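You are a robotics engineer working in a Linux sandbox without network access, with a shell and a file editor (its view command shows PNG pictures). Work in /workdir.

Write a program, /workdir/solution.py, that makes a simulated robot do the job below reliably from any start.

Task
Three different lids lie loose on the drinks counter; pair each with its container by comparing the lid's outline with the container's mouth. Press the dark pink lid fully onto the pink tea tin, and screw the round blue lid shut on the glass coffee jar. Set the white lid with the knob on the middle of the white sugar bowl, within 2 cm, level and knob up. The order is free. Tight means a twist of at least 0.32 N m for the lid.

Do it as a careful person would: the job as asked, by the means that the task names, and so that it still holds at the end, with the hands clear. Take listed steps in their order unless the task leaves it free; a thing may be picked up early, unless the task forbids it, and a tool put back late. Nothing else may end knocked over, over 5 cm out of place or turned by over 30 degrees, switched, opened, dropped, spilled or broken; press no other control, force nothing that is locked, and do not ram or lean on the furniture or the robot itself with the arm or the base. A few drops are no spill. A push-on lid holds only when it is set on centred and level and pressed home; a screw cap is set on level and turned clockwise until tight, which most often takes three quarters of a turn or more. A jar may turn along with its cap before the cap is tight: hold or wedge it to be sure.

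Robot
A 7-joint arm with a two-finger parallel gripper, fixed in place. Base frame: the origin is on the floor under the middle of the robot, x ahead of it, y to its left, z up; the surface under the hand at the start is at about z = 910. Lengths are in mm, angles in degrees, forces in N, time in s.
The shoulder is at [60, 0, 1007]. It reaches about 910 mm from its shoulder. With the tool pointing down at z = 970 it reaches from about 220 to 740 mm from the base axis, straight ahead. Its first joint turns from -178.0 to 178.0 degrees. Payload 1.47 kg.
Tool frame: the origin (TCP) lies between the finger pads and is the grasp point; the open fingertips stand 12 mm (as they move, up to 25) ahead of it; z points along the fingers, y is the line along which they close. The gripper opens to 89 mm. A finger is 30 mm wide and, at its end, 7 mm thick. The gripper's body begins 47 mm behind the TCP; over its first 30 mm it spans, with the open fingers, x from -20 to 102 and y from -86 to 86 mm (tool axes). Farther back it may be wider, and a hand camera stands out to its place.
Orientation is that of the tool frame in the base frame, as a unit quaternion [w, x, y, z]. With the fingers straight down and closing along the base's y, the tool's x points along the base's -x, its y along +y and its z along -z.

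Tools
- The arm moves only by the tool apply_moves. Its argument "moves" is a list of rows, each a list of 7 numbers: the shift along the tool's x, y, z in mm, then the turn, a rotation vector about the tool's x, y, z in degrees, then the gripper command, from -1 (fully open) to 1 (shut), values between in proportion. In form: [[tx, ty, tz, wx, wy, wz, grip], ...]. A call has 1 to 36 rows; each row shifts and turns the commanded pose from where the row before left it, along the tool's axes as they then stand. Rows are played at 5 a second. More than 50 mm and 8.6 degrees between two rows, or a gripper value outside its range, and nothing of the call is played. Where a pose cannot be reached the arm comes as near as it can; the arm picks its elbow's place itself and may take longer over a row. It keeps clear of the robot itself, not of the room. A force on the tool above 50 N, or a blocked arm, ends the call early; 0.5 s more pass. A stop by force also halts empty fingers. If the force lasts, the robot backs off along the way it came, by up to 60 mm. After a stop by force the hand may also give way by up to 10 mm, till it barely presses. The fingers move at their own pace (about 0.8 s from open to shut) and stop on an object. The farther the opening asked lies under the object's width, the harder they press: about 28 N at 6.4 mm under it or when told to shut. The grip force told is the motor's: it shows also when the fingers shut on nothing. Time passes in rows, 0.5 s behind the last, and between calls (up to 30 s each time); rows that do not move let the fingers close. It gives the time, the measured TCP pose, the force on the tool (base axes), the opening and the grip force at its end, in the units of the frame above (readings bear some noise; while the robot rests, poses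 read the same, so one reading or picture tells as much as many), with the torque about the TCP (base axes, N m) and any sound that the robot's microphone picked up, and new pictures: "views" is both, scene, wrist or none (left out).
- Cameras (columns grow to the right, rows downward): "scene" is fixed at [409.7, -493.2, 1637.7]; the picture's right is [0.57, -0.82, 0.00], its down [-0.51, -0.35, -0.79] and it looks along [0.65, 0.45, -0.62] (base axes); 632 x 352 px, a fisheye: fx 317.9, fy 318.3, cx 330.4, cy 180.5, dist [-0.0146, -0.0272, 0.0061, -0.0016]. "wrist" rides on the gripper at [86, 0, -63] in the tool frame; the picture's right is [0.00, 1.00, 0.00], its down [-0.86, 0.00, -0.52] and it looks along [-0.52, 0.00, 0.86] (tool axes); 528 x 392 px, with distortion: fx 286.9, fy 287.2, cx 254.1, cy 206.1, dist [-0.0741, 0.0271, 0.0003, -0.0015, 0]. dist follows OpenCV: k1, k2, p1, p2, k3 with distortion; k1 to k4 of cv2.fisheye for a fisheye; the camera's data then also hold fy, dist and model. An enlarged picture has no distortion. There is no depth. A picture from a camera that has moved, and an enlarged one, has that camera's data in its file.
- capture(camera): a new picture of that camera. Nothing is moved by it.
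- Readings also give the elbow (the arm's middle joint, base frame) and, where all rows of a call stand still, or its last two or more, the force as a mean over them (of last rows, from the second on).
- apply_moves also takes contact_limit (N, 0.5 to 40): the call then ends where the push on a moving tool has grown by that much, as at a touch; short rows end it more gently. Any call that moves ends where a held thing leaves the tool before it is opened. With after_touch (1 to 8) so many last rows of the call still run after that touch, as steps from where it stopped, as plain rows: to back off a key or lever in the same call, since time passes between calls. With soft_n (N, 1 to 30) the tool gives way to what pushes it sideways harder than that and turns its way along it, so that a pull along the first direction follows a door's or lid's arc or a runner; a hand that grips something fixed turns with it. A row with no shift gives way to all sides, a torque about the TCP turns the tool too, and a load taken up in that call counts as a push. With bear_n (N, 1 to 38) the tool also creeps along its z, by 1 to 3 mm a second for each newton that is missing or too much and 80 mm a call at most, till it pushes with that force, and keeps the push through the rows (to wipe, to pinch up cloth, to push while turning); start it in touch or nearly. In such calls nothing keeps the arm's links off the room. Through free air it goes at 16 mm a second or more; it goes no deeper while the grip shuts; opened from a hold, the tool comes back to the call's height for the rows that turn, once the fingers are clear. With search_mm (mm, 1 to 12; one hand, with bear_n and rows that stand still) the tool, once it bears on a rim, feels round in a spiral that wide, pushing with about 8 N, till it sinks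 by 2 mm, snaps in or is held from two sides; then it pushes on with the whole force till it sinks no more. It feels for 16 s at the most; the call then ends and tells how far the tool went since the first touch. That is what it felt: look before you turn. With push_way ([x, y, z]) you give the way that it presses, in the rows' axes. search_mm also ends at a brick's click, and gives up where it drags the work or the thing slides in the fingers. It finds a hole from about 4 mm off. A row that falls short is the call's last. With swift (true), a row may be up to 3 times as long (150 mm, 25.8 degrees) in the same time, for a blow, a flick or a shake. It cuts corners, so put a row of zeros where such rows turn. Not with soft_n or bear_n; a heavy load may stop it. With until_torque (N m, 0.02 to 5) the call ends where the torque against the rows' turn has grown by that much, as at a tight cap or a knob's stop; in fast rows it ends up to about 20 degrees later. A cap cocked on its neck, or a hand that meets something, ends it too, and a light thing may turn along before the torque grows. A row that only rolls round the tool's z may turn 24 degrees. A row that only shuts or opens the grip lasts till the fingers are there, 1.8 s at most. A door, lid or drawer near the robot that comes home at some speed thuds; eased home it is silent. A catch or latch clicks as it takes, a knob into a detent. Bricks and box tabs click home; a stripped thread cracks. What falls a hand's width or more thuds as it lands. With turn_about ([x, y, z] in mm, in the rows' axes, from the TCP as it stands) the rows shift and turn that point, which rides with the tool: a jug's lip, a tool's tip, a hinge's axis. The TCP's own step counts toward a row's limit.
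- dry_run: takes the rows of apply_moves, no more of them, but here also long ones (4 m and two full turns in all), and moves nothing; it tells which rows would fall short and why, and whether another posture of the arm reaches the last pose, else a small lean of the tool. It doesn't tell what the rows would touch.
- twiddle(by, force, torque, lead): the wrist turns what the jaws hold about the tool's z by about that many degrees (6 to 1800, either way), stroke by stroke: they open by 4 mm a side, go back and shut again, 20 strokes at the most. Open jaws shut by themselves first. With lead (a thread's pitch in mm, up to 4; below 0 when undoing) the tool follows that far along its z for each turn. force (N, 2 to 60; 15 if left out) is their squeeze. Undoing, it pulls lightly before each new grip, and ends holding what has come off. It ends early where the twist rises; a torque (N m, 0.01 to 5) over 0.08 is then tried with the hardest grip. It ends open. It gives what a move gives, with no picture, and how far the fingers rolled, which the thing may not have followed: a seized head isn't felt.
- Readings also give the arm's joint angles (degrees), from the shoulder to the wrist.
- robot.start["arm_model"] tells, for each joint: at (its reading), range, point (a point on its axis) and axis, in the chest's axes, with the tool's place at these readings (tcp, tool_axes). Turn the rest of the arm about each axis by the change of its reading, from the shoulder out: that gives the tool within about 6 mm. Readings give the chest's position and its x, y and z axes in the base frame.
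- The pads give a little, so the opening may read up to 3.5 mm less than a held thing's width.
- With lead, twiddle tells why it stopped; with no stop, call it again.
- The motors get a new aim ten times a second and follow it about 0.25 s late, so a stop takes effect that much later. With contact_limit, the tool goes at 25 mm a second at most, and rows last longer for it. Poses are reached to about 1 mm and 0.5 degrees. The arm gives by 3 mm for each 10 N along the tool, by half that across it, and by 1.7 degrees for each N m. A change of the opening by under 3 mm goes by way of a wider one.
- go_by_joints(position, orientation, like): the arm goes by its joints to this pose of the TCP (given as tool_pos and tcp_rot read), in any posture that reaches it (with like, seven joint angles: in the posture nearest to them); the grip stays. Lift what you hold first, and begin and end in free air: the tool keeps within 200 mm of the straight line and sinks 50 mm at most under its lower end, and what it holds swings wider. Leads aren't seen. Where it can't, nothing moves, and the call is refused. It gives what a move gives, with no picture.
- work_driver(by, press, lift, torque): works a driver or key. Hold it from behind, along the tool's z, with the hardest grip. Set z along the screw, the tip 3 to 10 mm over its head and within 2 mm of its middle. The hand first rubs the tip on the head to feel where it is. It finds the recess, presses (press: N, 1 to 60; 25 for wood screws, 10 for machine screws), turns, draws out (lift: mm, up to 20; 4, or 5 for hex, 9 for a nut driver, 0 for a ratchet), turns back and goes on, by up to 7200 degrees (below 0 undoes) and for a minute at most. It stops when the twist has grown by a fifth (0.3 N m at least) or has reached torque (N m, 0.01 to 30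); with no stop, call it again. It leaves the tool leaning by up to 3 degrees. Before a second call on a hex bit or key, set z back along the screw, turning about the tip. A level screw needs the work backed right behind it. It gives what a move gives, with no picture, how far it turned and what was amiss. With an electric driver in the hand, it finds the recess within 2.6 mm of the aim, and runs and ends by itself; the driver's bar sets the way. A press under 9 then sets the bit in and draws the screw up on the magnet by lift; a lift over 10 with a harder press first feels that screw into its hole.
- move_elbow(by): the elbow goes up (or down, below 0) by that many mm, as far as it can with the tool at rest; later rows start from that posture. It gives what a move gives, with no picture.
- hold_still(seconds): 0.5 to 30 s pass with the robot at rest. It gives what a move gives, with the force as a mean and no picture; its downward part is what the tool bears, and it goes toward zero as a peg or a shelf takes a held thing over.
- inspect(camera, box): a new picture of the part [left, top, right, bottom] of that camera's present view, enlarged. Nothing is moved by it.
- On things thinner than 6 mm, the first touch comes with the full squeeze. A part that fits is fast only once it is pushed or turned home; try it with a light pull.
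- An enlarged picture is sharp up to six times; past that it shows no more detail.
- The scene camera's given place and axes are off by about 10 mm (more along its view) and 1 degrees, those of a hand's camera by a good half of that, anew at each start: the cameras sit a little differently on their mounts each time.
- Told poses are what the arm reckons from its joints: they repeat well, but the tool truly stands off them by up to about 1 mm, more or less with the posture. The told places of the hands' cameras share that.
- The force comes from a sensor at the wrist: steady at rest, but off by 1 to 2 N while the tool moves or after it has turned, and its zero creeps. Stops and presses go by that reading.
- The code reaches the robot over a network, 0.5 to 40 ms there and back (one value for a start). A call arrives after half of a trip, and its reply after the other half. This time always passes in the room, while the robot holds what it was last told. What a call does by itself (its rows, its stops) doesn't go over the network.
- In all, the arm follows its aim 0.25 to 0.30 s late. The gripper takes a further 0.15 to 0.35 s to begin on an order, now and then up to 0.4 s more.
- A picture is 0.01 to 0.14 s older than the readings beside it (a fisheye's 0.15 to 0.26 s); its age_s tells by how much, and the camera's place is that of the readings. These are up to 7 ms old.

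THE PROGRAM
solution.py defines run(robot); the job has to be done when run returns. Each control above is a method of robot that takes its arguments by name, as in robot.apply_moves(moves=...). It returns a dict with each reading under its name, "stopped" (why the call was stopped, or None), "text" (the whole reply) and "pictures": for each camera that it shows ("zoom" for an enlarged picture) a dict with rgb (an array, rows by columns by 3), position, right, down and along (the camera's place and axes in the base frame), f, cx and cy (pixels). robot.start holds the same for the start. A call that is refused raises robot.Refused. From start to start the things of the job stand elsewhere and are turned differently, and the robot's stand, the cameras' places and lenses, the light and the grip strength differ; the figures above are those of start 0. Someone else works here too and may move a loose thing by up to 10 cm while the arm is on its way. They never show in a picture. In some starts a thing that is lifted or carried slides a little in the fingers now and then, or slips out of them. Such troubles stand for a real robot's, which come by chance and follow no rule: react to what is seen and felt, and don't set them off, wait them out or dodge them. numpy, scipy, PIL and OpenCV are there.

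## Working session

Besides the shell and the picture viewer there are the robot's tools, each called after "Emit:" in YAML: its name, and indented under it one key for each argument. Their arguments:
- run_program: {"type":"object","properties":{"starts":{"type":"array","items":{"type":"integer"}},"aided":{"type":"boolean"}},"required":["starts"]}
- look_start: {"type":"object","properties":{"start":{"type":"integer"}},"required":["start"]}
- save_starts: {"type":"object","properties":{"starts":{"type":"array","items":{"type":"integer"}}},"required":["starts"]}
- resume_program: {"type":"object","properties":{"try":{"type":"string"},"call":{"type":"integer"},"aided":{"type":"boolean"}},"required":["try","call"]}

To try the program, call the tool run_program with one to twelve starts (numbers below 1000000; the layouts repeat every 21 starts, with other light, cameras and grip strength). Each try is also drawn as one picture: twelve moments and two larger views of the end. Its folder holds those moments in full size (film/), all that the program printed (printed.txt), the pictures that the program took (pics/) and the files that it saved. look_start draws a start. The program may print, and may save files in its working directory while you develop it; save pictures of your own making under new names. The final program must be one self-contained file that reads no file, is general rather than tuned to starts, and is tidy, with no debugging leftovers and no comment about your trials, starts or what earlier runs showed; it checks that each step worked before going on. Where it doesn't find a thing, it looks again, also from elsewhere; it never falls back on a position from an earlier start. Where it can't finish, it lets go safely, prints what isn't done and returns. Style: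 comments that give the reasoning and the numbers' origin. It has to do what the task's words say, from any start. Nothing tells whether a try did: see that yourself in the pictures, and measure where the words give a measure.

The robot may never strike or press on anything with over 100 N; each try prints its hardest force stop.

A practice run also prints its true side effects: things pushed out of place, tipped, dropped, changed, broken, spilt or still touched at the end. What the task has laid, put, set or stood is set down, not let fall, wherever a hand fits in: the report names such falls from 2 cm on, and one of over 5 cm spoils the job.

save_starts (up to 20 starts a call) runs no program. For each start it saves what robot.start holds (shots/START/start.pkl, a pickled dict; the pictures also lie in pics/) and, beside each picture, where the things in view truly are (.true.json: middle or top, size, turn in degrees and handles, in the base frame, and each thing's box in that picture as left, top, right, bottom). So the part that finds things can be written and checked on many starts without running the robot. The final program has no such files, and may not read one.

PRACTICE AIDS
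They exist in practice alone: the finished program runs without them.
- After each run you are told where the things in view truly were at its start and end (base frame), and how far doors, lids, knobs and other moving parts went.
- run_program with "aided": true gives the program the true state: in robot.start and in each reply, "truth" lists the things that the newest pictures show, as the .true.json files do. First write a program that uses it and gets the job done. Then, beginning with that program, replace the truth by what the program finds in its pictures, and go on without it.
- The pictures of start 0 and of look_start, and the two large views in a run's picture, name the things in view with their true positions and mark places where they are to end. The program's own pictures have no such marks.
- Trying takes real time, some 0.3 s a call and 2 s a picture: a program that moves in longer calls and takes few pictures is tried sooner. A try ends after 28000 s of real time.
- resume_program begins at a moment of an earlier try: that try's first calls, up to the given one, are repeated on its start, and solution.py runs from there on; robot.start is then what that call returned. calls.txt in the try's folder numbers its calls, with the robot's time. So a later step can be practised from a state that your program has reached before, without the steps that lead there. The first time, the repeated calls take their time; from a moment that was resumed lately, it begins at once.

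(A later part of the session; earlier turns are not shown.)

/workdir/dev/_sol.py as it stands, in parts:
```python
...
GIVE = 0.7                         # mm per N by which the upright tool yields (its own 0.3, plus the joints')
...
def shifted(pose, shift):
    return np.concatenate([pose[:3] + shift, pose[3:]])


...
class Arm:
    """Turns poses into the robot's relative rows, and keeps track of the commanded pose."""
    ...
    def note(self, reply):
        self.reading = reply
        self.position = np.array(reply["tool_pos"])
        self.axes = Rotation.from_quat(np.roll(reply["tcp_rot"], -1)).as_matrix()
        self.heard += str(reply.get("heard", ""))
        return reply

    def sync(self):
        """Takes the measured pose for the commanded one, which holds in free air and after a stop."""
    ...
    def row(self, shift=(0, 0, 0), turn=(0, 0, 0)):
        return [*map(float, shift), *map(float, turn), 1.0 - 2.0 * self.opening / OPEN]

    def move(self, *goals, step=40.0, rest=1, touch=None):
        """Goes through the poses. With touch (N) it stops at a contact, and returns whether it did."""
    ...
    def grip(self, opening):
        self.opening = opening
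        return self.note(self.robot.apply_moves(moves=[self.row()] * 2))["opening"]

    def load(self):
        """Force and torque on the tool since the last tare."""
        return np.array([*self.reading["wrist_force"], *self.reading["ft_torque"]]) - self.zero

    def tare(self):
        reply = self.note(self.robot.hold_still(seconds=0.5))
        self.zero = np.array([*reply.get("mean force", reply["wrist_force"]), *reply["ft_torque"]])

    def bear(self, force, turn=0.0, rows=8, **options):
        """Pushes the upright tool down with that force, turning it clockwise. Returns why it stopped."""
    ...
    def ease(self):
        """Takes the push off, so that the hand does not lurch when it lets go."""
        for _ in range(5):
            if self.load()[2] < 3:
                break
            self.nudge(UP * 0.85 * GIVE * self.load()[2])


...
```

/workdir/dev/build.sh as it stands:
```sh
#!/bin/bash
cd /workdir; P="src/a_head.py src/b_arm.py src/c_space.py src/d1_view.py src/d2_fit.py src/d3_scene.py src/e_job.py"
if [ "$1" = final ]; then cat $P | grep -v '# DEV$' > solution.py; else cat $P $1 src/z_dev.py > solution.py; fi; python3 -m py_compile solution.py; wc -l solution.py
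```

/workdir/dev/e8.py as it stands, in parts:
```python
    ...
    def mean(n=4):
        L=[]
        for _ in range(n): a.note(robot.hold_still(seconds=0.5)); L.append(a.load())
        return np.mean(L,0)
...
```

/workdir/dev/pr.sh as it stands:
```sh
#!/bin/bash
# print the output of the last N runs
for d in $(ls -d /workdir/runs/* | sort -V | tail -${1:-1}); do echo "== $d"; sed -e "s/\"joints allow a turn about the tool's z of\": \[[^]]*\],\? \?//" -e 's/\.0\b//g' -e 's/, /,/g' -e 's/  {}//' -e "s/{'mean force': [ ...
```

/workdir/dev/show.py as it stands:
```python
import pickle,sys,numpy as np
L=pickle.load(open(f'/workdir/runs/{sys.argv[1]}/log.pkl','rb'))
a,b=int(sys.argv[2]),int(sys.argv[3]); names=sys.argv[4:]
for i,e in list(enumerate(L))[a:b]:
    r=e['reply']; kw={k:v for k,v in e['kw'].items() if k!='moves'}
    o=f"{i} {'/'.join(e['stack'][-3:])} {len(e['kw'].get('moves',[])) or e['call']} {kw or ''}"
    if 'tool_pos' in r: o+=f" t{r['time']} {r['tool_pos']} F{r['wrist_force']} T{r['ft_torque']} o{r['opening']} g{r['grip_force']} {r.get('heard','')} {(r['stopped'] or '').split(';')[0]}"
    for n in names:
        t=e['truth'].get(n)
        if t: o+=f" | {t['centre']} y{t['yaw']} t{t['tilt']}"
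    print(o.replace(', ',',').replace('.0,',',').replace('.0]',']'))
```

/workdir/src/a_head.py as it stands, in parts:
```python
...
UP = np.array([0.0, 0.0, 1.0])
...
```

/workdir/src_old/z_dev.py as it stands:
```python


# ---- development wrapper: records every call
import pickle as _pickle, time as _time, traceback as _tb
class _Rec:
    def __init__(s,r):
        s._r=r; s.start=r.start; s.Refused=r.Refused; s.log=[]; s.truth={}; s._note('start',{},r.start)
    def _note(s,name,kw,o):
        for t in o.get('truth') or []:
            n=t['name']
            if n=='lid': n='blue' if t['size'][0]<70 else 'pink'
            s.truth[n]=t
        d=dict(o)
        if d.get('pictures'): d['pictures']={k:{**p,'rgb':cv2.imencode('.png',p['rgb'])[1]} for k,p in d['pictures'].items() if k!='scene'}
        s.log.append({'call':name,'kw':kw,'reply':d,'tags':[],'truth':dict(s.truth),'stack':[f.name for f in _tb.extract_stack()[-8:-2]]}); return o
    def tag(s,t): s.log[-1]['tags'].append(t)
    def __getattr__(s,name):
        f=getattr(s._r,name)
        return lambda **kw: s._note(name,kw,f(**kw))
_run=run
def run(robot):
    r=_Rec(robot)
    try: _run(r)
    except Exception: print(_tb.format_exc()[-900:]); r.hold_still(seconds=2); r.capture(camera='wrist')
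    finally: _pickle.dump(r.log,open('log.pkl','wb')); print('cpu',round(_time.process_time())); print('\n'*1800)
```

```bash
cd /workdir && python3 - <<'E'
import pickle,numpy as np
for r in ('024_start10','024_start1','024_start3'):
    L=pickle.load(open(f'/workdir/runs/{r}/log.pkl','rb'))
    print(r)
    for i,e in enumerate(L):
        if 'screw_lid' in e['stack'] and 'tool_pos' in e['reply'] and (e['stack'][-1] in('nudge','bear','tare')) and 'ease' not in e['stack']:
            p=e['reply']; t=e['truth']; j,b=t['coffee jar'],t['blue']
            if p['ft_torque'][2]>0.08 or e['stack'][-1]!='nudge' or i%6==0:
                print(i,e['stack'][-1][:4],p['wrist_force'],p['ft_torque'],'j7',p['joint angles'][6],'jar',j['centre'][:2],j['yaw'],'rel',(b['yaw']-j['yaw'])%360,'off',np.round(np.array(p['tool_pos'][:2])-j['centre'][:2]))
E
```

```text
024_start10
145 tare [0.1, -0.1, 0.0] [0.01, 0.02, 0.01] j7 -59.4 jar [616.0, 50.0] -52.0 rel 192.0 off [-1.  0.]
147 bear [-4.6, -0.3, 28.0] [-0.13, 0.27, -0.01] j7 -59.4 jar [616.0, 50.0] -52.0 rel 192.0 off [-1.  1.]
150 nudg [2.2, 0.4, 27.7] [-0.33, 0.14, 0.06] j7 -24.2 jar [616.0, 50.0] -52.0 rel 156.0 off [-1.  1.]
156 nudg [-0.3, -0.9, 28.2] [0.02, 0.21, 0.04] j7 46.1 jar [616.0, 51.0] -52.0 rel 85.0 off [-2. -1.]
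165 tare [-0.4, -0.1, 0.0] [0.01, -0.06, 0.0] j7 -59.2 jar [616.0, 51.0] -52.0 rel 72.0 off [ 1. -1.]
167 bear [-4.7, 0.6, 28.3] [-0.06, 0.34, -0.02] j7 -59.3 jar [616.0, 51.0] -52.0 rel 72.0 off [ 0. -1.]
168 nudg [-1.9, 0.0, 27.4] [-0.13, 0.21, 0.06] j7 -47.1 jar [616.0, 51.0] -52.0 rel 60.0 off [-0. -0.]
174 nudg [-1.7, -1.7, 28.1] [-0.01, 0.35, 0.06] j7 22.8 jar [616.0, 51.0] -52.0 rel 349.0 off [-0. -2.]
185 tare [-0.1, -0.2, -0.2] [0.03, 0.0, -0.01] j7 -58.8 jar [616.0, 50.0] -53.0 rel 313.0 off [ 1. -1.]
187 bear [-5.2, -0.4, 27.9] [-0.07, 0.36, 0.01] j7 -58.7 jar [616.0, 50.0] -53.0 rel 313.0 off [ 0. -0.]
188 nudg [-2.5, 0.6, 28.3] [-0.21, 0.25, 0.23] j7 -47.4 jar [616.0, 50.0] -53.0 rel 302.0 off [-0.  0.]
189 nudg [-3.3, 1.0, 39.1] [-0.4, 0.22, 0.26] j7 -44.3 jar [617.0, 50.0] -54.0 rel 300.0 off [-2.  1.]
190 nudg [-0.6, 0.7, 41.6] [-0.6, 0.07, 0.37] j7 -41.1 jar [617.0, 50.0] -54.0 rel 297.0 off [-2.  1.]
191 nudg [0.0, 0.0, 43.9] [-0.59, 0.22, 0.25] j7 -38.2 jar [617.0, 50.0] -55.0 rel 295.0 off [-2.  1.]
192 nudg [1.3, 0.2, 43.6] [-0.79, 0.03, 0.26] j7 -34.9 jar [618.0, 50.0] -57.0 rel 294.0 off [-2.  1.]
193 nudg [2.2, 0.0, 43.3] [-0.82, 0.04, 0.28] j7 -32.1 jar [618.0, 49.0] -60.0 rel 295.0 off [-2.  1.]
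194 nudg [1.7, -1.6, 43.6] [-0.82, 0.07, 0.33] j7 -29.0 jar [619.0, 49.0] -63.0 rel 295.0 off [-2.  1.]
195 nudg [1.3, -1.2, 44.9] [-0.85, 0.19, 0.31] j7 -26.0 jar [619.0, 48.0] -65.0 rel 294.0 off [-2.  1.]
196 nudg [2.6, -1.5, 43.6] [-0.83, 0.17, 0.33] j7 -23.0 jar [620.0, 48.0] -68.0 rel 294.0 off [-2.  1.]
204 tare [0.2, 0.2, 0.0] [-0.04, 0.02, -0.01] j7 -58.7 jar [620.0, 48.0] -68.0 rel 294.0 off [ 1. -0.]
206 bear [-5.6, -1.0, 28.0] [-0.05, 0.37, 0.02] j7 -58.7 jar [620.0, 48.0] -68.0 rel 294.0 off [0. 0.]
207 nudg [1.3, 0.3, 25.8] [-0.17, 0.12, 0.23] j7 -47.4 jar [621.0, 47.0] -79.0 rel 294.0 off [-0.  1.]
208 nudg [-0.7, 0.8, 40.3] [-0.55, 0.04, 0.17] j7 -44.2 jar [622.0, 47.0] -82.0 rel 294.0 off [-1.  2.]
209 nudg [0.4, -0.3, 42.5] [-0.64, -0.06, 0.38] j7 -41.3 jar [623.0, 47.0] -85.0 rel 294.0 off [-2.  2.]
210 nudg [1.9, 0.3, 44.8] [-0.66, 0.06, 0.25] j7 -38.1 jar [624.0, 46.0] -88.0 rel 294.0 off [-2.  2.]
211 nudg [2.6, -1.1, 42.7] [-0.82, -0.07, 0.37] j7 -35.0 jar [624.0, 46.0] -90.0 rel 293.0 off [-2.  2.]
212 nudg [2.2, -0.5, 44.6] [-0.82, 0.02, 0.24] j7 -32.1 jar [625.0, 45.0] -93.0 rel 294.0 off [-2.  2.]
213 nudg [2.7, -1.1, 43.3] [-0.72, 0.04, 0.28] j7 -29.3 jar [625.0, 45.0] -95.0 rel 293.0 off [-0.  1.]
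214 nudg [2.3, -1.6, 45.1] [-0.84, 0.19, 0.46] j7 -26.7 jar [625.0, 44.0] -97.0 rel 293.0 off [0. 2.]
215 nudg [1.7, -1.3, 44.1] [-0.79, 0.23, 0.46] j7 -24.0 jar [625.0, 44.0] -99.0 rel 293.0 off [1. 1.]
024_start1
151 tare [0.5, 0.1, -0.3] [-0.03, 0.08, 0.01] j7 -62.3 jar [542.0, 191.0] -30.0 rel 154.0 off [-2.  0.]
153 bear [-7.1, -1.8, 28.1] [-0.08, 0.48, -0.04] j7 -62.1 jar [542.0, 191.0] -30.0 rel 154.0 off [-2.  0.]
156 nudg [2.1, 1.3, 26.8] [-0.15, 0.15, 0.05] j7 -25.7 jar [542.0, 191.0] -31.0 rel 120.0 off [-3.  1.]
162 nudg [0.7, 0.4, 27.9] [0.11, 0.22, 0.06] j7 45.8 jar [542.0, 191.0] -31.0 rel 48.0 off [-1.  1.]
172 tare [0.0, -0.3, 0.2] [0.06, 0.0, -0.01] j7 -61.6 jar [542.0, 191.0] -31.0 rel 36.0 off [-1. -1.]
174 bear [-5.7, -1.5, 27.5] [-0.16, 0.33, -0.01] j7 -61.6 jar [543.0, 191.0] -31.0 rel 36.0 off [-2. -1.]
180 nudg [-0.3, -1.6, 27.8] [-0.15, 0.23, 0.05] j7 10.3 jar [542.0, 191.0] -32.0 rel 325.0 off [-1. -1.]
193 tare [-0.5, -0.3, 0.0] [0.04, -0.07, 0.0] j7 -61.3 jar [542.0, 190.0] -32.0 rel 277.0 off [ 1. -1.]
195 bear [-5.8, -1.3, 29.0] [-0.21, 0.46, -0.03] j7 -61.2 jar [543.0, 191.0] -32.0 rel 277.0 off [-0. -2.]
196 nudg [-1.9, -0.3, 26.6] [-0.31, 0.19, 0.18] j7 -49.3 jar [543.0, 191.0] -32.0 rel 265.0 off [-2. -2.]
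197 nudg [-4.7, -0.6, 40.8] [-0.47, 0.25, 0.23] j7 -46.2 jar [543.0, 191.0] -34.0 rel 265.0 off [-2. -2.]
198 nudg [-2.1, 0.2, 42.5] [-0.58, 0.17, 0.35] j7 -43.3 jar [543.0, 191.0] -34.0 rel 262.0 off [-2. -2.]
199 nudg [-1.2, -0.1, 43.7] [-0.55, 0.12, 0.35] j7 -40.2 jar [543.0, 191.0] -34.0 rel 259.0 off [-3. -1.]
200 nudg [1.2, 0.3, 43.9] [-0.61, 0.07, 0.31] j7 -37.0 jar [544.0, 191.0] -36.0 rel 258.0 off [-4. -1.]
201 nudg [1.2, 0.1, 44.1] [-0.7, 0.02, 0.3] j7 -34.0 jar [545.0, 190.0] -39.0 rel 258.0 off [-3. -1.]
202 nudg [1.7, 0.3, 44.9] [-0.73, 0.04, 0.31] j7 -31.3 jar [545.0, 190.0] -42.0 rel 259.0 off [-3. -1.]
203 nudg [0.7, -1.1, 43.5] [-0.77, 0.06, 0.37] j7 -28.2 jar [546.0, 189.0] -44.0 rel 257.0 off [-3. -1.]
204 nudg [0.8, -1.3, 43.6] [-0.77, 0.08, 0.37] j7 -25.6 jar [546.0, 189.0] -46.0 rel 257.0 off [-2. -1.]
212 tare [-0.2, 0.3, 0.4] [-0.05, -0.03, 0.0] j7 -60.9 jar [546.0, 188.0] -47.0 rel 257.0 off [0. 1.]
266 tare [-0.4, 0.3, 0.3] [-0.05, -0.05, 0.0] j7 -61.7 jar [546.0, 188.0] -47.0 rel 257.0 off [-1.  1.]
268 bear [-4.8, -1.8, 27.9] [-0.14, 0.55, -0.02] j7 -61.7 jar [547.0, 188.0] -47.0 rel 257.0 off [-2.  1.]
269 nudg [1.8, 0.7, 27.0] [-0.15, 0.12, 0.18] j7 -49.7 jar [549.0, 188.0] -58.0 rel 257.0 off [-3.  1.]
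270 nudg [-2.7, -0.7, 41.9] [-0.47, 0.15, 0.37] j7 -47.0 jar [550.0, 188.0] -61.0 rel 257.0 off [-4.  1.]
271 nudg [0.5, 0.2, 43.0] [-0.46, 0.13, 0.28] j7 -43.7 jar [551.0, 188.0] -64.0 rel 257.0 off [-4.  1.]
272 nudg [2.4, 0.5, 44.3] [-0.63, 0.16, 0.35] j7 -40.7 jar [551.0, 187.0] -67.0 rel 257.0 off [-4.  1.]
273 nudg [0.8, -1.0, 44.1] [-0.57, 0.25, 0.4] j7 -37.9 jar [552.0, 186.0] -70.0 rel 257.0 off [-4.  1.]
274 nudg [2.3, 0.1, 44.3] [-0.59, 0.06, 0.35] j7 -35.1 jar [552.0, 185.0] -72.0 rel 257.0 off [-3.  2.]
275 nudg [0.7, -0.8, 44.5] [-0.64, 0.17, 0.4] j7 -32.1 jar [553.0, 185.0] -75.0 rel 257.0 off [-4.  1.]
276 nudg [1.4, -0.6, 44.6] [-0.69, 0.17, 0.41] j7 -29.3 jar [553.0, 184.0] -78.0 rel 257.0 off [-3.  2.]
024_start3
170 tare [0.1, -0.2, -0.1] [0.03, 0.04, 0.0] j7 -53.1 jar [557.0, 279.0] 138.0 rel 13.0 off [-2.  1.]
172 bear [-4.9, -3.1, 28.5] [-0.22, 0.39, 0.01] j7 -53.0 jar [558.0, 279.0] 138.0 rel 13.0 off [-4.  1.]
174 nudg [0.4, -0.1, 27.9] [-0.2, 0.07, 0.07] j7 -29.9 jar [557.0, 279.0] 138.0 rel 349.0 off [-4.  3.]
180 nudg [2.2, -1.0, 27.6] [0.02, 0.19, 0.05] j7 40.1 jar [557.0, 279.0] 138.0 rel 277.0 off [-1.  2.]
192 tare [-0.3, 0.0, -0.1] [0.01, -0.03, 0.0] j7 -53.4 jar [557.0, 279.0] 138.0 rel 253.0 off [-1.  1.]
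194 bear [-4.3, -3.3, 29.4] [-0.17, 0.38, 0.0] j7 -53.4 jar [558.0, 279.0] 138.0 rel 253.0 off [-2.  1.]
198 nudg [2.6, 0.9, 28.1] [-0.34, 0.18, 0.09] j7 -6.9 jar [557.0, 279.0] 138.0 rel 206.0 off [-2.  2.]
204 nudg [0.2, -0.5, 27.7] [0.04, 0.18, 0.07] j7 62.9 jar [557.0, 279.0] 138.0 rel 134.0 off [-1.  0.]
213 tare [0.3, 0.2, 0.0] [-0.04, 0.05, 0.0] j7 -53.9 jar [558.0, 279.0] 138.0 rel 134.0 off [-1.  1.]
215 bear [-4.3, -2.9, 28.7] [-0.15, 0.23, 0.01] j7 -54.0 jar [558.0, 279.0] 137.0 rel 134.0 off [-2.  1.]
216 nudg [-0.5, -0.6, 25.6] [-0.11, 0.17, 0.18] j7 -42.8 jar [558.0, 280.0] 137.0 rel 123.0 off [-3.  0.]
217 nudg [-2.7, -1.4, 41.7] [-0.32, 0.25, 0.25] j7 -40.0 jar [558.0, 280.0] 137.0 rel 120.0 off [-4.  0.]
218 nudg [-0.4, -0.3, 43.5] [-0.37, 0.11, 0.35] j7 -37.0 jar [558.0, 280.0] 137.0 rel 117.0 off [-4.  0.]
219 nudg [0.6, 0.3, 43.4] [-0.37, 0.15, 0.36] j7 -34.3 jar [558.0, 279.0] 136.0 rel 116.0 off [-4.  1.]
220 nudg [0.5, 0.2, 44.5] [-0.48, 0.04, 0.43] j7 -31.4 jar [558.0, 279.0] 134.0 rel 115.0 off [-3.  1.]
```

```bash
cd /workdir && cat > dev/h1.py <<'E'

def run(robot):
    arm=Arm(robot); arm.opening=42.0
    arm.zero=np.zeros(6)
    arm.bear(28.0)
    for i in range(16):
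        load=arm.load()
        push=46.0; turn=0 if i<3 else 3
        shift=np.append(0.4*load[:2],GIVE*(load[2]-push))
        tilt=np.append(2.0*load[3:5],0)
        rows=[arm.row(arm.axes.T@shift/2,(arm.axes.T@tilt+[0,0,turn])/2)]*2
        p=arm.note(robot.apply_moves(moves=rows,turn_about=[0,0,23]))
        j,b=robot.truth['coffee jar'],robot.truth['blue']
        print(i,p['wrist_force'],p['ft_torque'],'j7',p['joint angles'][6],'jar',j['centre'][:2],j['yaw'],'rel',(b['yaw']-j['yaw'])%360,np.round(arm.axes[:2,2]*57.3,1),p['stopped'] or '')
    arm.sync(); arm.ease()
E
dev/build.sh dev/h1.py; sed -n 184,189p runs/024_start10/calls.txt | cut -c1-150;  sed -n 192,197p runs/024_start1/calls.txt | cut -c1-150
```

```text
1446 solution.py
184 311.9 s apply_moves
185 312.9 s hold_still
186 315.0 s apply_moves
187 317.1 s apply_moves
188 318.1 s apply_moves
189 319.1 s apply_moves
192 316.3 s apply_moves
193 317.4 s hold_still
194 319.5 s apply_moves
195 321.7 s apply_moves
196 323.5 s apply_moves
197 325.0 s apply_moves
```

Emit:
resume_program:
  try: "024_start10"
  call: 186
  aided: true

```text
start 10: the program ran to its end; ended at 342 s after 22 calls; force stops 0; side effects: coffee jar/cap is still touched; picture: runs/025_start10/film.png
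truly, at the start (base frame, mm): tea tin middle [597.0, 175.0, 966.0], turned -42.0 degrees; sugar bowl lid middle [282.0, 319.0, 928.0], turned -176.0 degrees; sugar bowl middle [505.0, 304.0, 942.0], turned 23.0 degrees; coffee jar middle [677.0, 298.0, 991.0], turned -52.0 degrees; paper cup middle [206.0, 458.0, 965.0], turned -25.0 degrees; lid middle [390.0, 190.0, 923.0], turned 135.0 degrees
truly, at the end (base frame, mm): tea tin middle [598.0, 175.0, 966.0], turned -42.0 degrees; sugar bowl lid middle [506.0, 305.0, 986.0], turned 163.0 degrees; sugar bowl middle [505.0, 304.0, 942.0], turned 23.0 degrees; coffee jar middle [616.0, 52.0, 992.0], turned -57.0 degrees; lid middle [614.0, 53.0, 1064.0], turned -123.0 degrees; lid middle [598.0, 175.0, 1017.0], turned 138.0 degrees; kitchen scale middle [757.0, -21.0, 919.0], turned -45.0 degrees; kitchen scale tare button middle [735.0, -121.0, 929.0], slid to -0.0 (shut 0.0, open 2.0)
truly, parts that move: left drinks counter cupboard door turns from 0 (shut) to 94 (open) degrees: 0 at the start, 0 to 0 on the way, 0 at the end; kitchen scale tare button slides from 0 (shut) to 2 (open) mm: -0 at the start, -0 to -0 on the way, -0 at the end
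 [ 8.9 -8.5] 
10 [-0.2, -1.0, 3.3] [-0.12, 0.07, 0.02] j7 -28.7 jar [617.0, 51.0] -56.0 rel 295.0 [ 10.3 -10.6] stopped in row 2: the arm was blocked; the commanded pose is now the measured one
11 [-1.9, -1.7, 34.9] [-0.87, -0.02, -0.01] j7 -24.5 jar [617.0, 51.0] -57.0 rel 295.0 [ 12.4 -11.5] 
12 [1.3, -2.2, 41.6] [-1.16, -0.08, 0.17] j7 -20.0 jar [617.0, 51.0] -57.0 rel 295.0 [ 13.2 -13.7] 
13 [2.1, -1.2, 44.4] [-1.23, -0.08, 0.21] j7 -15.7 jar [617.0, 51.0] -57.0 rel 295.0 [ 13.4 -15.8] 
14 [0.7, 1.1, 45.3] [-1.41, -0.08, 0.05] j7 -11.2 jar [617.0, 51.0] -57.0 rel 295.0 [ 13.5 -18.2] 
15 [2.2, 0.4, 45.5] [-1.42, -0.04, 0.18] j7 -6.8 jar [617.0, 51.0] -57.0 rel 294.0 [ 13.8 -20.7] 
cpu 1
```

```bash
cd /workdir && dev/pr.sh 1 200
```

```text
== /workdir/runs/025_start10
0 [-6.4,0.7,43.6] [-0.25,0.31,-0.03] j7 -58.6 jar [616,50] -53 rel 313 [ 1.8 -0.2] 
1 [-1.2,0.3,42.4] [-0.2,-0.13,-0.02] j7 -58.4 jar [616,50] -53 rel 313 [ 1.7 -0.5] 
2 [-3.8,0,45.6] [-0.15,-0.08,-0.02] j7 -58.1 jar [616,50] -53 rel 313 [ 2.4 -0.9] 
3 [-0.3,0.6,44.8] [-0.2,-0.29,0.03] j7 -55.2 jar [616,50] -53 rel 311 [ 2.6 -1.2] 
4 [-1.5,1,44.9] [-0.21,-0.25,0.12] j7 -52.1 jar [616,50] -53 rel 308 [ 3.4 -2. ] 
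5 [0.6,0.8,45] [-0.37,-0.38,0.19] j7 -49 jar [616,50] -53 rel 305 [ 3.9 -2.4] 
6 [-1.1,-0.3,44.5] [-0.53,-0.48,0.25] j7 -45.3 jar [617,50] -53 rel 302 [ 4.9 -3.4] 
7 [3.7,-0.3,43.8] [-0.66,-0.7,0.31] j7 -41.6 jar [616,50] -53 rel 300 [ 6.1 -4.9] 
8 [1.1,-1.1,45] [-0.89,-0.62,0.3] j7 -37.2 jar [617,50] -53 rel 297 [ 7.8 -6.7] 
9 [1,-0.8,43.4] [-0.91,-0.62,0.35] j7 -33.1 jar [617,51] -54 rel 295 [ 8.9 -8.5] 
10 [-0.2,-1,3.3] [-0.12,0.07,0.02] j7 -28.7 jar [617,51] -56 rel 295 [ 10.3 -10.6] stopped in row 2: the arm was blocked; the commanded pose is now the measured one
11 [-1.9,-1.7,34.9] [-0.87,-0.02,-0.01] j7 -24.5 jar [617,51] -57 rel 295 [ 12.4 -11.5] 
12 [1.3,-2.2,41.6] [-1.16,-0.08,0.17] j7 -20 jar [617,51] -57 rel 295 [ 13.2 -13.7] 
13 [2.1,-1.2,44.4] [-1.23,-0.08,0.21] j7 -15.7 jar [617,51] -57 rel 295 [ 13.4 -15.8] 
14 [0.7,1.1,45.3] [-1.41,-0.08,0.05] j7 -11.2 jar [617,51] -57 rel 295 [ 13.5 -18.2] 
15 [2.2,0.4,45.5] [-1.42,-0.04,0.18] j7 -6.8 jar [617,51] -57 rel 294 [ 13.8 -20.7] 
cpu 1
```

```bash
cd /workdir && python3 dev/show.py 025_start10 0 20 blue | cut -c1-220; ls runs/025_start10/film
```

```text
0 _run_code/<module>/run start  t315.0 [617,49.5,1100.8] F[0,0.2,0.7] T[-0.02,-0.01,0] o42.0 g0.1  stopped in row 8: the force on the tool changed by as much as was asked | [616,50,1064] y-100.0 t0
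1 run/run/bear 8 {'bear_n': 28.0} t317.1 [616.2,49.8,1099.4] F[-5.3,-0.5,28] T[-0.06,0.35,-0.01] o46.0 g7.2   | [616,50,1064] y-100.0 t0
2 <module>/run/run 2 {'turn_about': [0,0,23]} t318.8 [615.3,50.2,1099] F[-6.4,0.7,43.6] T[-0.25,0.31,-0.03] o46.4 g12.7   | [617,50,1064] y-100.0 t0
3 <module>/run/run 2 {'turn_about': [0,0,23]} t320.3 [615.2,50.2,1098.2] F[-1.2,0.3,42.4] T[-0.2,-0.13,-0.02] o49.2 g13.5   | [616,50,1064] y-100.0 t0
4 <module>/run/run 2 {'turn_about': [0,0,23]} t321.8 [614.6,50.8,1098.2] F[-3.8,0,45.6] T[-0.15,-0.08,-0.02] o48.0 g14.8   | [617,50,1064] y-100.0 t0
5 <module>/run/run 2 {'turn_about': [0,0,23]} t323.4 [614.1,51.1,1097.9] F[-0.3,0.6,44.8] T[-0.2,-0.29,0.03] o49.2 g15.5   | [617,50,1064] y-102.0 t0
6 <module>/run/run 2 {'turn_about': [0,0,23]} t324.3 [613.7,51.9,1097.5] F[-1.5,1,44.9] T[-0.21,-0.25,0.12] o50.4 g17.9   | [617,50,1064] y-105.0 t0
7 <module>/run/run 2 {'turn_about': [0,0,23]} t325.3 [613.1,52.3,1096.8] F[0.6,0.8,45] T[-0.37,-0.38,0.19] o51.6 g17.7   | [616,50,1064] y-108.0 t0
8 <module>/run/run 2 {'turn_about': [0,0,23]} t326.3 [613,52.8,1096.2] F[-1.1,-0.3,44.5] T[-0.53,-0.48,0.25] o52.0 g16.7   | [617,50,1064] y-111.0 t0
9 <module>/run/run 2 {'turn_about': [0,0,23]} t327.2 [613.6,52.3,1095.9] F[3.7,-0.3,43.8] T[-0.66,-0.7,0.31] o49.2 g14.4   | [617,50,1064] y-113.0 t0
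10 <module>/run/run 2 {'turn_about': [0,0,23]} t328.2 [613.8,52.7,1094.8] F[1.1,-1.1,45] T[-0.89,-0.62,0.3] o49.2 g13.3   | [617,50,1064] y-116.0 t0
11 <module>/run/run 2 {'turn_about': [0,0,23]} t329.2 [613.9,53.6,1093.8] F[1,-0.8,43.4] T[-0.91,-0.62,0.35] o49.2 g12.9   | [617,51,1064] y-119.0 t0
12 <module>/run/run 2 {'turn_about': [0,0,23]} t330.7 [614.7,53.6,1094.9] F[-0.2,-1,3.3] T[-0.12,0.07,0.02] o43.2 g0.1  stopped in row 2: the arm was blocked | [617,51,1064] y-121.0 t0
13 <module>/run/run 2 {'turn_about': [0,0,23]} t332.2 [616.6,52.9,1092.5] F[-1.9,-1.7,34.9] T[-0.87,-0.02,-0.01] o48.0 g10.3   | [617,51,1064] y-122.0 t0
14 <module>/run/run 2 {'turn_about': [0,0,23]} t333.2 [617.2,53.2,1091.2] F[1.3,-2.2,41.6] T[-1.16,-0.08,0.17] o49.6 g11.9   | [617,51,1064] y-122.0 t0
15 <module>/run/run 2 {'turn_about': [0,0,23]} t334.2 [618.1,54.2,1090.2] F[2.1,-1.2,44.4] T[-1.23,-0.08,0.21] o50.0 g13.5   | [617,51,1064] y-122.0 t0
16 <module>/run/run 2 {'turn_about': [0,0,23]} t335.3 [618.4,56.1,1089.2] F[0.7,1.1,45.3] T[-1.41,-0.08,0.05] o48.8 g10.6   | [617,51,1064] y-122.0 t0
17 <module>/run/run 2 {'turn_about': [0,0,23]} t336.2 [618.8,58.1,1087.8] F[2.2,0.4,45.5] T[-1.42,-0.04,0.18] o50.4 g13.0   | [617,51,1064] y-123.0 t0
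18 run/ease/nudge 2  t337.4 [619.1,56.4,1090.3] F[4.2,1.2,16.3] T[-0.38,-0.05,0.09] o46.8 g6.6   | [617,51,1064] y-123.0 t0
19 run/ease/nudge 2  t338.9 [617.6,55.7,1091.7] F[2.7,1,7.2] T[-0.11,-0.06,-0.03] o44.8 g1.1   | [615,51,1064] y-123.0 t1
00_0s.png
01_21s.png
02_38s.png
03_74s.png
04_91s.png
05_121s.png
06_145s.png
07_172s.png
08_214s.png
09_253s.png
10_297s.png
11_342s.png
```

View /workdir/runs/025_start10/film.png

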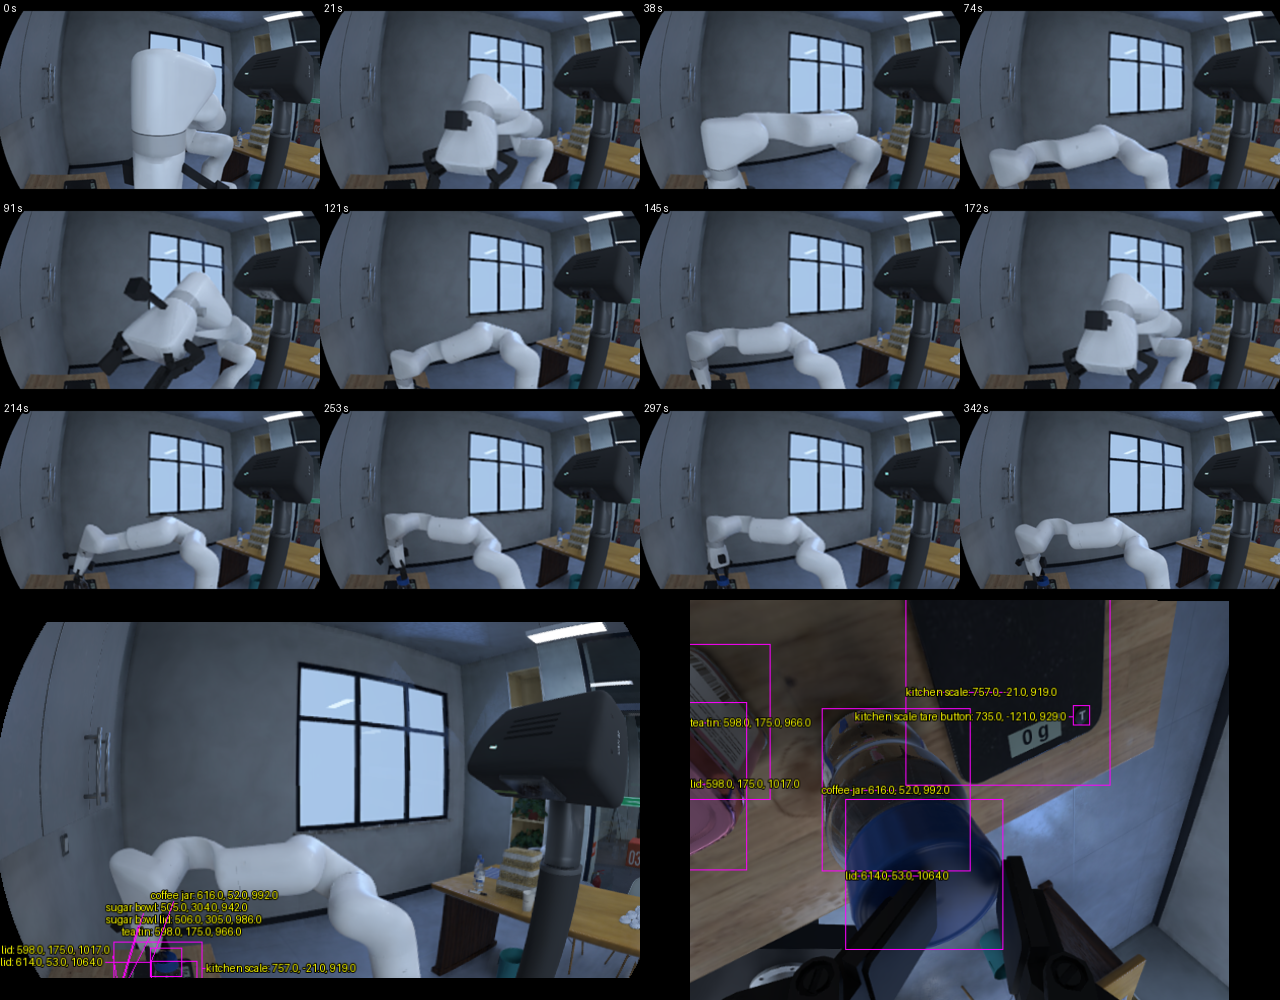

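```bash
cd /workdir && cat > dev/h1.py <<'E'

def run(robot):
    arm=Arm(robot); arm.opening=42.0
    arm.move(shifted(arm.pose,UP*8)); arm.grip(28.0); arm.tare(); arm.move(shifted(arm.pose,-UP*14),step=2,touch=3)
    arm.bear(28.0)
    for i in range(16):
        load=arm.load()
        push=45.0; turn=0 if i<3 else 3
        shift=np.append(0.4*load[:2],GIVE*(load[2]-push))
        tilt=np.append(KT*load[3:5],0)
        rows=[arm.row(arm.axes.T@shift/2,(arm.axes.T@tilt+[0,0,turn])/2)]*2
        p=arm.note(robot.apply_moves(moves=rows,turn_about=[0,0,23]))
        j,b=robot.truth['coffee jar'],robot.truth['blue']
        print(i,p['wrist_force'],p['ft_torque'],'o',p['opening'],'jar',j['centre'][:2],j['yaw'],'rel',(b['yaw']-j['yaw'])%360,np.round(arm.axes[:2,2]*57.3,1),p['stopped'] or '')
    arm.sync(); arm.ease()
KT=1.0
E
dev/build.sh dev/h1.py
```

```text
1447 solution.py
```

Emit:
resume_program:
  try: "024_start10"
  call: 186
  aided: true

```text
start 10: the program ran to its end; ended at 344 s after 23 calls; force stops 0; side effects: coffee jar/cap is still touched; picture: runs/026_start10/film.png
truly, at the start (base frame, mm): tea tin middle [597.0, 175.0, 966.0], turned -42.0 degrees; sugar bowl lid middle [282.0, 319.0, 928.0], turned -176.0 degrees; sugar bowl middle [505.0, 304.0, 942.0], turned 23.0 degrees; coffee jar middle [677.0, 298.0, 991.0], turned -52.0 degrees; paper cup middle [206.0, 458.0, 965.0], turned -25.0 degrees; lid middle [390.0, 190.0, 923.0], turned 135.0 degrees
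truly, at the end (base frame, mm): tea tin middle [598.0, 175.0, 966.0], turned -42.0 degrees; sugar bowl lid middle [506.0, 305.0, 986.0], turned 163.0 degrees; sugar bowl middle [505.0, 304.0, 942.0], turned 23.0 degrees; coffee jar middle [617.0, 51.0, 992.0], turned -67.0 degrees; lid middle [616.0, 53.0, 1064.0], turned -135.0 degrees; lid middle [598.0, 175.0, 1017.0], turned 138.0 degrees; kitchen scale middle [757.0, -21.0, 919.0], turned -45.0 degrees; kitchen scale tare button middle [735.0, -121.0, 929.0], slid to -0.0 (shut 0.0, open 2.0)
truly, parts that move: kitchen scale tare button slides from 0 (shut) to 2 (open) mm: -0 at the start, -0 to -0 on the way, -0 at the end
0] -53.0 rel 297.0 [ 2.9 -2. ] 
9 [-2.1, 0.3, 45.2] [-0.3, -0.05, 0.39] o 34.8 jar [616.0, 50.0] -53.0 rel 294.0 [ 2.8 -2.6] 
10 [0.4, -0.1, 44.6] [-0.32, -0.11, 0.43] o 34.8 jar [616.0, 50.0] -54.0 rel 292.0 [ 2.9 -2.9] 
11 [1.3, 0.8, 44.7] [-0.34, -0.08, 0.4] o 35.2 jar [617.0, 50.0] -57.0 rel 292.0 [ 2.9 -3.1] 
12 [1.6, -0.4, 45.1] [-0.28, 0.01, 0.36] o 34.8 jar [617.0, 50.0] -60.0 rel 292.0 [ 2.9 -3.4] 
13 [0.4, 1.0, 44.7] [-0.46, -0.1, 0.41] o 34.8 jar [617.0, 50.0] -61.0 rel 292.0 [ 3. -4.] 
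14 [1.3, 0.1, 44.4] [-0.49, -0.08, 0.4] o 35.2 jar [618.0, 49.0] -64.0 rel 292.0 [ 3.  -4.6] 
15 [0.9, -0.2, 45.1] [-0.55, -0.08, 0.39] o 35.2 jar [618.0, 49.0] -67.0 rel 292.0 [ 2.9 -4.8] 
cpu 1
```

```bash
cd /workdir && dev/pr.sh 1 200; sed -i 's/^KT=.*/KT=0.0/' dev/h1.py; dev/build.sh dev/h1.py
```

```text
== /workdir/runs/026_start10
0 [-5.3,-0.1,40.6] [-0.23,0.25,-0.01] o 32.8 jar [616,50] -53 rel 313 [ 1.7 -0.1] 
1 [-1.8,0.8,43.1] [-0.3,0.09,-0.01] o 32.4 jar [616,50] -53 rel 313 [ 2.2 -0.4] 
2 [-2.1,0.1,44.3] [-0.16,0.03,-0.01] o 32.4 jar [616,50] -53 rel 313 [ 2.1 -0.7] 
3 [0.8,0.8,43.9] [-0.24,-0.04,0.07] o 33.2 jar [616,50] -53 rel 311 [ 2.5 -0.9] 
4 [0.3,1.2,45.1] [-0.26,-0.05,0.14] o 33.6 jar [616,50] -53 rel 308 [ 2.6 -1. ] 
5 [-1.8,-0.1,45.2] [-0.26,-0.05,0.16] o 34 jar [616,50] -53 rel 305 [ 2.7 -1.4] 
6 [0.8,0.3,43.7] [-0.28,-0.14,0.26] o 34.4 jar [616,50] -53 rel 302 [ 2.8 -1.7] 
7 [0.5,0,44.7] [-0.33,-0.12,0.3] o 34.4 jar [616,50] -53 rel 299 [ 2.8 -1.9] 
8 [0.7,0.5,45] [-0.34,-0.08,0.36] o 34.4 jar [616,50] -53 rel 297 [ 2.9 -2. ] 
9 [-2.1,0.3,45.2] [-0.3,-0.05,0.39] o 34.8 jar [616,50] -53 rel 294 [ 2.8 -2.6] 
10 [0.4,-0.1,44.6] [-0.32,-0.11,0.43] o 34.8 jar [616,50] -54 rel 292 [ 2.9 -2.9] 
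11 [1.3,0.8,44.7] [-0.34,-0.08,0.4] o 35.2 jar [617,50] -57 rel 292 [ 2.9 -3.1] 
12 [1.6,-0.4,45.1] [-0.28,0.01,0.36] o 34.8 jar [617,50] -60 rel 292 [ 2.9 -3.4] 
13 [0.4,1,44.7] [-0.46,-0.1,0.41] o 34.8 jar [617,50] -61 rel 292 [ 3. -4.] 
14 [1.3,0.1,44.4] [-0.49,-0.08,0.4] o 35.2 jar [618,49] -64 rel 292 [ 3.  -4.6] 
15 [0.9,-0.2,45.1] [-0.55,-0.08,0.39] o 35.2 jar [618,49] -67 rel 292 [ 2.9 -4.8] 
cpu 1
1447 solution.py
```

Emit:
resume_program:
  try: "024_start10"
  call: 186
  aided: true

```text
start 10: the program ran to its end; ended at 341 s after 23 calls; force stops 0; side effects: coffee jar/cap is still touched; picture: runs/027_start10/film.png
truly, at the start (base frame, mm): tea tin middle [597.0, 175.0, 966.0], turned -42.0 degrees; sugar bowl lid middle [282.0, 319.0, 928.0], turned -176.0 degrees; sugar bowl middle [505.0, 304.0, 942.0], turned 23.0 degrees; coffee jar middle [677.0, 298.0, 991.0], turned -52.0 degrees; paper cup middle [206.0, 458.0, 965.0], turned -25.0 degrees; lid middle [390.0, 190.0, 923.0], turned 135.0 degrees
truly, at the end (base frame, mm): tea tin middle [598.0, 175.0, 966.0], turned -42.0 degrees; sugar bowl lid middle [506.0, 305.0, 986.0], turned 163.0 degrees; sugar bowl middle [505.0, 304.0, 942.0], turned 23.0 degrees; coffee jar middle [617.0, 48.0, 991.0], turned -59.0 degrees; lid middle [617.0, 48.0, 1064.0], turned -125.0 degrees; lid middle [598.0, 175.0, 1017.0], turned 138.0 degrees; kitchen scale middle [757.0, -21.0, 919.0], turned -45.0 degrees; kitchen scale tare button middle [735.0, -121.0, 929.0], slid to -0.0 (shut 0.0, open 2.0)
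truly, parts that move: kitchen scale tare button slides from 0 (shut) to 2 (open) mm: -0 at the start, -0 to -0 on the way, -0 at the end
.0] -53.0 rel 296.0 [ 3.1 -1. ] 
9 [-0.2, -0.3, 45.3] [-0.68, 0.12, 0.4] o 33.6 jar [616.0, 50.0] -53.0 rel 294.0 [ 3.1 -1.1] 
10 [3.1, 0.1, 44.9] [-0.77, 0.06, 0.34] o 33.2 jar [617.0, 50.0] -54.0 rel 294.0 [ 3.2 -0.9] 
11 [3.0, -1.0, 45.0] [-0.81, 0.14, 0.34] o 33.2 jar [617.0, 50.0] -56.0 rel 294.0 [ 3.1 -1. ] 
12 [3.6, -1.1, 44.8] [-0.74, 0.21, 0.37] o 33.6 jar [617.0, 49.0] -56.0 rel 294.0 [ 3. -1.] 
13 [1.8, -1.4, 45.3] [-0.67, 0.24, 0.41] o 34.4 jar [617.0, 49.0] -57.0 rel 294.0 [ 2.7 -1.1] 
14 [3.7, -1.6, 45.1] [-0.65, 0.27, 0.37] o 34.8 jar [617.0, 49.0] -58.0 rel 294.0 [ 2.6 -1. ] 
15 [3.0, -1.9, 44.5] [-0.59, 0.37, 0.4] o 35.2 jar [617.0, 49.0] -59.0 rel 294.0 [ 2.7 -0.9] 
cpu 1
```

```bash
cd /workdir && dev/pr.sh 1 200
```

```text
== /workdir/runs/027_start10
0 [-6.6,-0.1,40.1] [-0.25,0.3,-0.01] o 32.8 jar [616,50] -53 rel 313 [ 2.1 -0.1] 
1 [-1.5,0.7,43] [-0.32,0.07,0] o 33.2 jar [616,50] -53 rel 313 [ 2.6 -0.5] 
2 [-1.7,0.6,44.3] [-0.34,0.07,-0.01] o 33.2 jar [616,50] -53 rel 313 [ 2.8 -0.5] 
3 [0.1,1,45.1] [-0.48,-0.04,0.06] o 34 jar [616,50] -53 rel 311 [ 3.1 -0.5] 
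4 [1.3,0.3,43.9] [-0.52,-0.04,0.13] o 34.4 jar [616,50] -53 rel 308 [ 3.2 -0.8] 
5 [-1.1,0,45.5] [-0.61,0.08,0.19] o 34 jar [616,50] -53 rel 305 [ 3.  -0.6] 
6 [1,0.5,45] [-0.55,-0.05,0.24] o 34 jar [616,50] -53 rel 302 [ 3.2 -1. ] 
7 [-0.3,0.1,45.3] [-0.6,0.08,0.3] o 33.6 jar [616,50] -53 rel 299 [ 3.1 -1.1] 
8 [1.8,0.3,43.9] [-0.63,0.05,0.36] o 33.6 jar [616,50] -53 rel 296 [ 3.1 -1. ] 
9 [-0.2,-0.3,45.3] [-0.68,0.12,0.4] o 33.6 jar [616,50] -53 rel 294 [ 3.1 -1.1] 
10 [3.1,0.1,44.9] [-0.77,0.06,0.34] o 33.2 jar [617,50] -54 rel 294 [ 3.2 -0.9] 
11 [3,-1,45] [-0.81,0.14,0.34] o 33.2 jar [617,50] -56 rel 294 [ 3.1 -1. ] 
12 [3.6,-1.1,44.8] [-0.74,0.21,0.37] o 33.6 jar [617,49] -56 rel 294 [ 3. -1.] 
13 [1.8,-1.4,45.3] [-0.67,0.24,0.41] o 34.4 jar [617,49] -57 rel 294 [ 2.7 -1.1] 
14 [3.7,-1.6,45.1] [-0.65,0.27,0.37] o 34.8 jar [617,49] -58 rel 294 [ 2.6 -1. ] 
15 [3,-1.9,44.5] [-0.59,0.37,0.4] o 35.2 jar [617,49] -59 rel 294 [ 2.7 -0.9] 
cpu 1
```

```bash
cd /workdir && python3 - <<'E'
import cv2,numpy as np
a=[cv2.imread(f'runs/{r}_start10/film.png')[600:1000,690:1230] for r in ('026','027')]
im=np.hstack(a); im=np.clip(im*1.9,0,255).astype(np.uint8)
cv2.imwrite('dev/m.png',cv2.resize(im,None,fx=1.3,fy=1.3))
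E
python3 dev/show.py 026_start10 3 23 blue | cut -c1-220 | sed -n '1,3p;10p;19p'
```

```text
3 run/run/tare hold_still {'seconds': 0.5} t318.3 [616.7,49.6,1108.7] F[-0.1,0.1,-0.1] T[-0.02,-0.01,0] o28.0 g0.1   | [616,50,1064] y-100.0 t0
4 run/run/move 8 {'contact_limit': 3} t320.1 [616.7,49.6,1101.8] F[0,0.1,0.7] T[-0.01,0,0.01] o28.0 g0.0  stopped in row 6: the force on the tool changed by as much as was asked | [616,50,1064] y-100.0 t0
5 run/run/bear 8 {'bear_n': 28.0} t322.2 [616.3,49.8,1101.2] F[-6.5,-0.1,28.7] T[-0.03,0.48,-0.01] o30.4 g5.2   | [616,50,1064] y-100.0 t0
12 <module>/run/run 2 {'turn_about': [0,0,23]} t330.2 [614,51.7,1099.7] F[0.8,0.3,43.7] T[-0.28,-0.14,0.26] o34.4 g12.1   | [616,50,1064] y-111.0 t0
21 <module>/run/run 2 {'turn_about': [0,0,23]} t340.2 [615.8,53,1098.6] F[0.9,-0.2,45.1] T[-0.55,-0.08,0.39] o35.2 g11.5   | [618,49,1064] y-135.0 t0
```

View /workdir/dev/m.png

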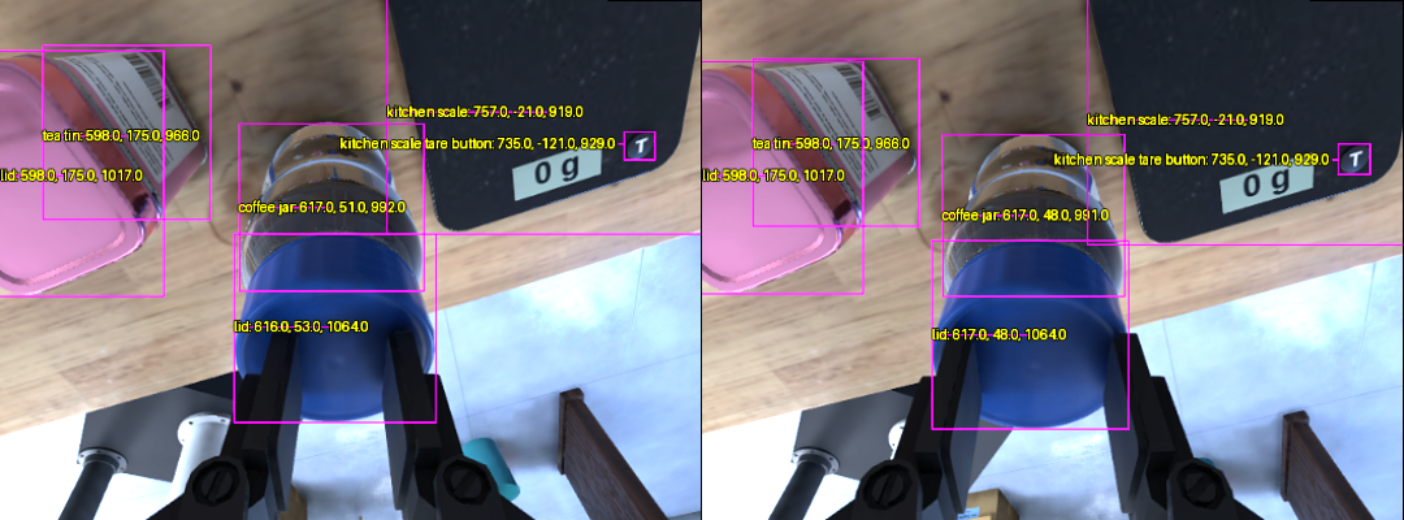

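```bash
cd /workdir && python3 dev/show.py 027_start10 20 25 blue | cut -c1-220;  python3 dev/show.py 026_start10 21 25 blue | cut -c1-220
cat > dev/h1.py <<'E'

def run(robot):
    arm=Arm(robot); arm.opening=42.0
    arm.move(shifted(arm.pose,UP*8)); arm.grip(26.0); arm.tare(); arm.move(shifted(arm.pose,-UP*14),step=2,touch=3)
    arm.bear(12.0)
    for push in (12,28,45,12):
      T=[]
      for i in range(9):
        load=arm.load()
        turn=0 if i<2 else 4
        shift=np.append(0.4*load[:2],GIVE*(load[2]-push))
        tilt=np.append(KT*load[3:5],0)
        rows=[arm.row(arm.axes.T@shift/2,(arm.axes.T@tilt+[0,0,turn])/2)]*2
        p=arm.note(robot.apply_moves(moves=rows,turn_about=[0,0,23]))
        j,b=robot.truth['coffee jar'],robot.truth['blue']
        T.append(arm.load()[5])
      print(push,np.round(T,2),np.mean(T[3:]).round(3),p['ft_torque'],'o',p['opening'],'jar',j['centre'][:2],j['yaw'],'rel',(b['yaw']-j['yaw'])%360,np.round(arm.axes[:2,2]*57.3,1),p['stopped'] or '')
    arm.sync(); arm.ease()
KT=1.0
E
dev/build.sh dev/h1.py
```

```text
20 <module>/run/run 2 {'turn_about': [0,0,23]} t337.9 [620.5,47.4,1099.3] F[3.7,-1.6,45.1] T[-0.65,0.27,0.37] o34.8 g11.9   | [617,49,1064] y-124.0 t0
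21 <module>/run/run 2 {'turn_about': [0,0,23]} t338.9 [621.4,46.2,1099.2] F[3,-1.9,44.5] T[-0.59,0.37,0.4] o35.2 g12.0   | [617,49,1064] y-125.0 t0
22 run/ease/nudge 2  t339.9 [620.8,46.1,1100.9] F[3.6,-1.7,14.7] T[-0.28,-0.05,0.07] o29.2 g1.8   | [616,49,1064] y-125.0 t0
23 run/ease/nudge 2  t341.3 [619.9,45.9,1101.7] F[0,0.4,0] T[-0.06,-0.02,-0.01] o40.8 g0.0  stopped in row 2: the held thing left the tool | [617,48,1064] y-125.0 t0
21 <module>/run/run 2 {'turn_about': [0,0,23]} t340.2 [615.8,53,1098.6] F[0.9,-0.2,45.1] T[-0.55,-0.08,0.39] o35.2 g11.5   | [618,49,1064] y-135.0 t0
22 run/ease/nudge 2  t341.8 [616.1,52.5,1100.3] F[3.7,1.2,14.1] T[0.08,-0.16,-0.05] o29.6 g3.3   | [618,49,1064] y-135.0 t0
23 run/ease/nudge 2  t343.8 [615.4,53.6,1103] F[0.8,-0.6,2.1] T[0.01,-0.01,-0.03] o28.0 g0.0  stopped in row 2: the held thing left the tool | [616,53,1064] y-135.0 t2
1450 solution.py
```

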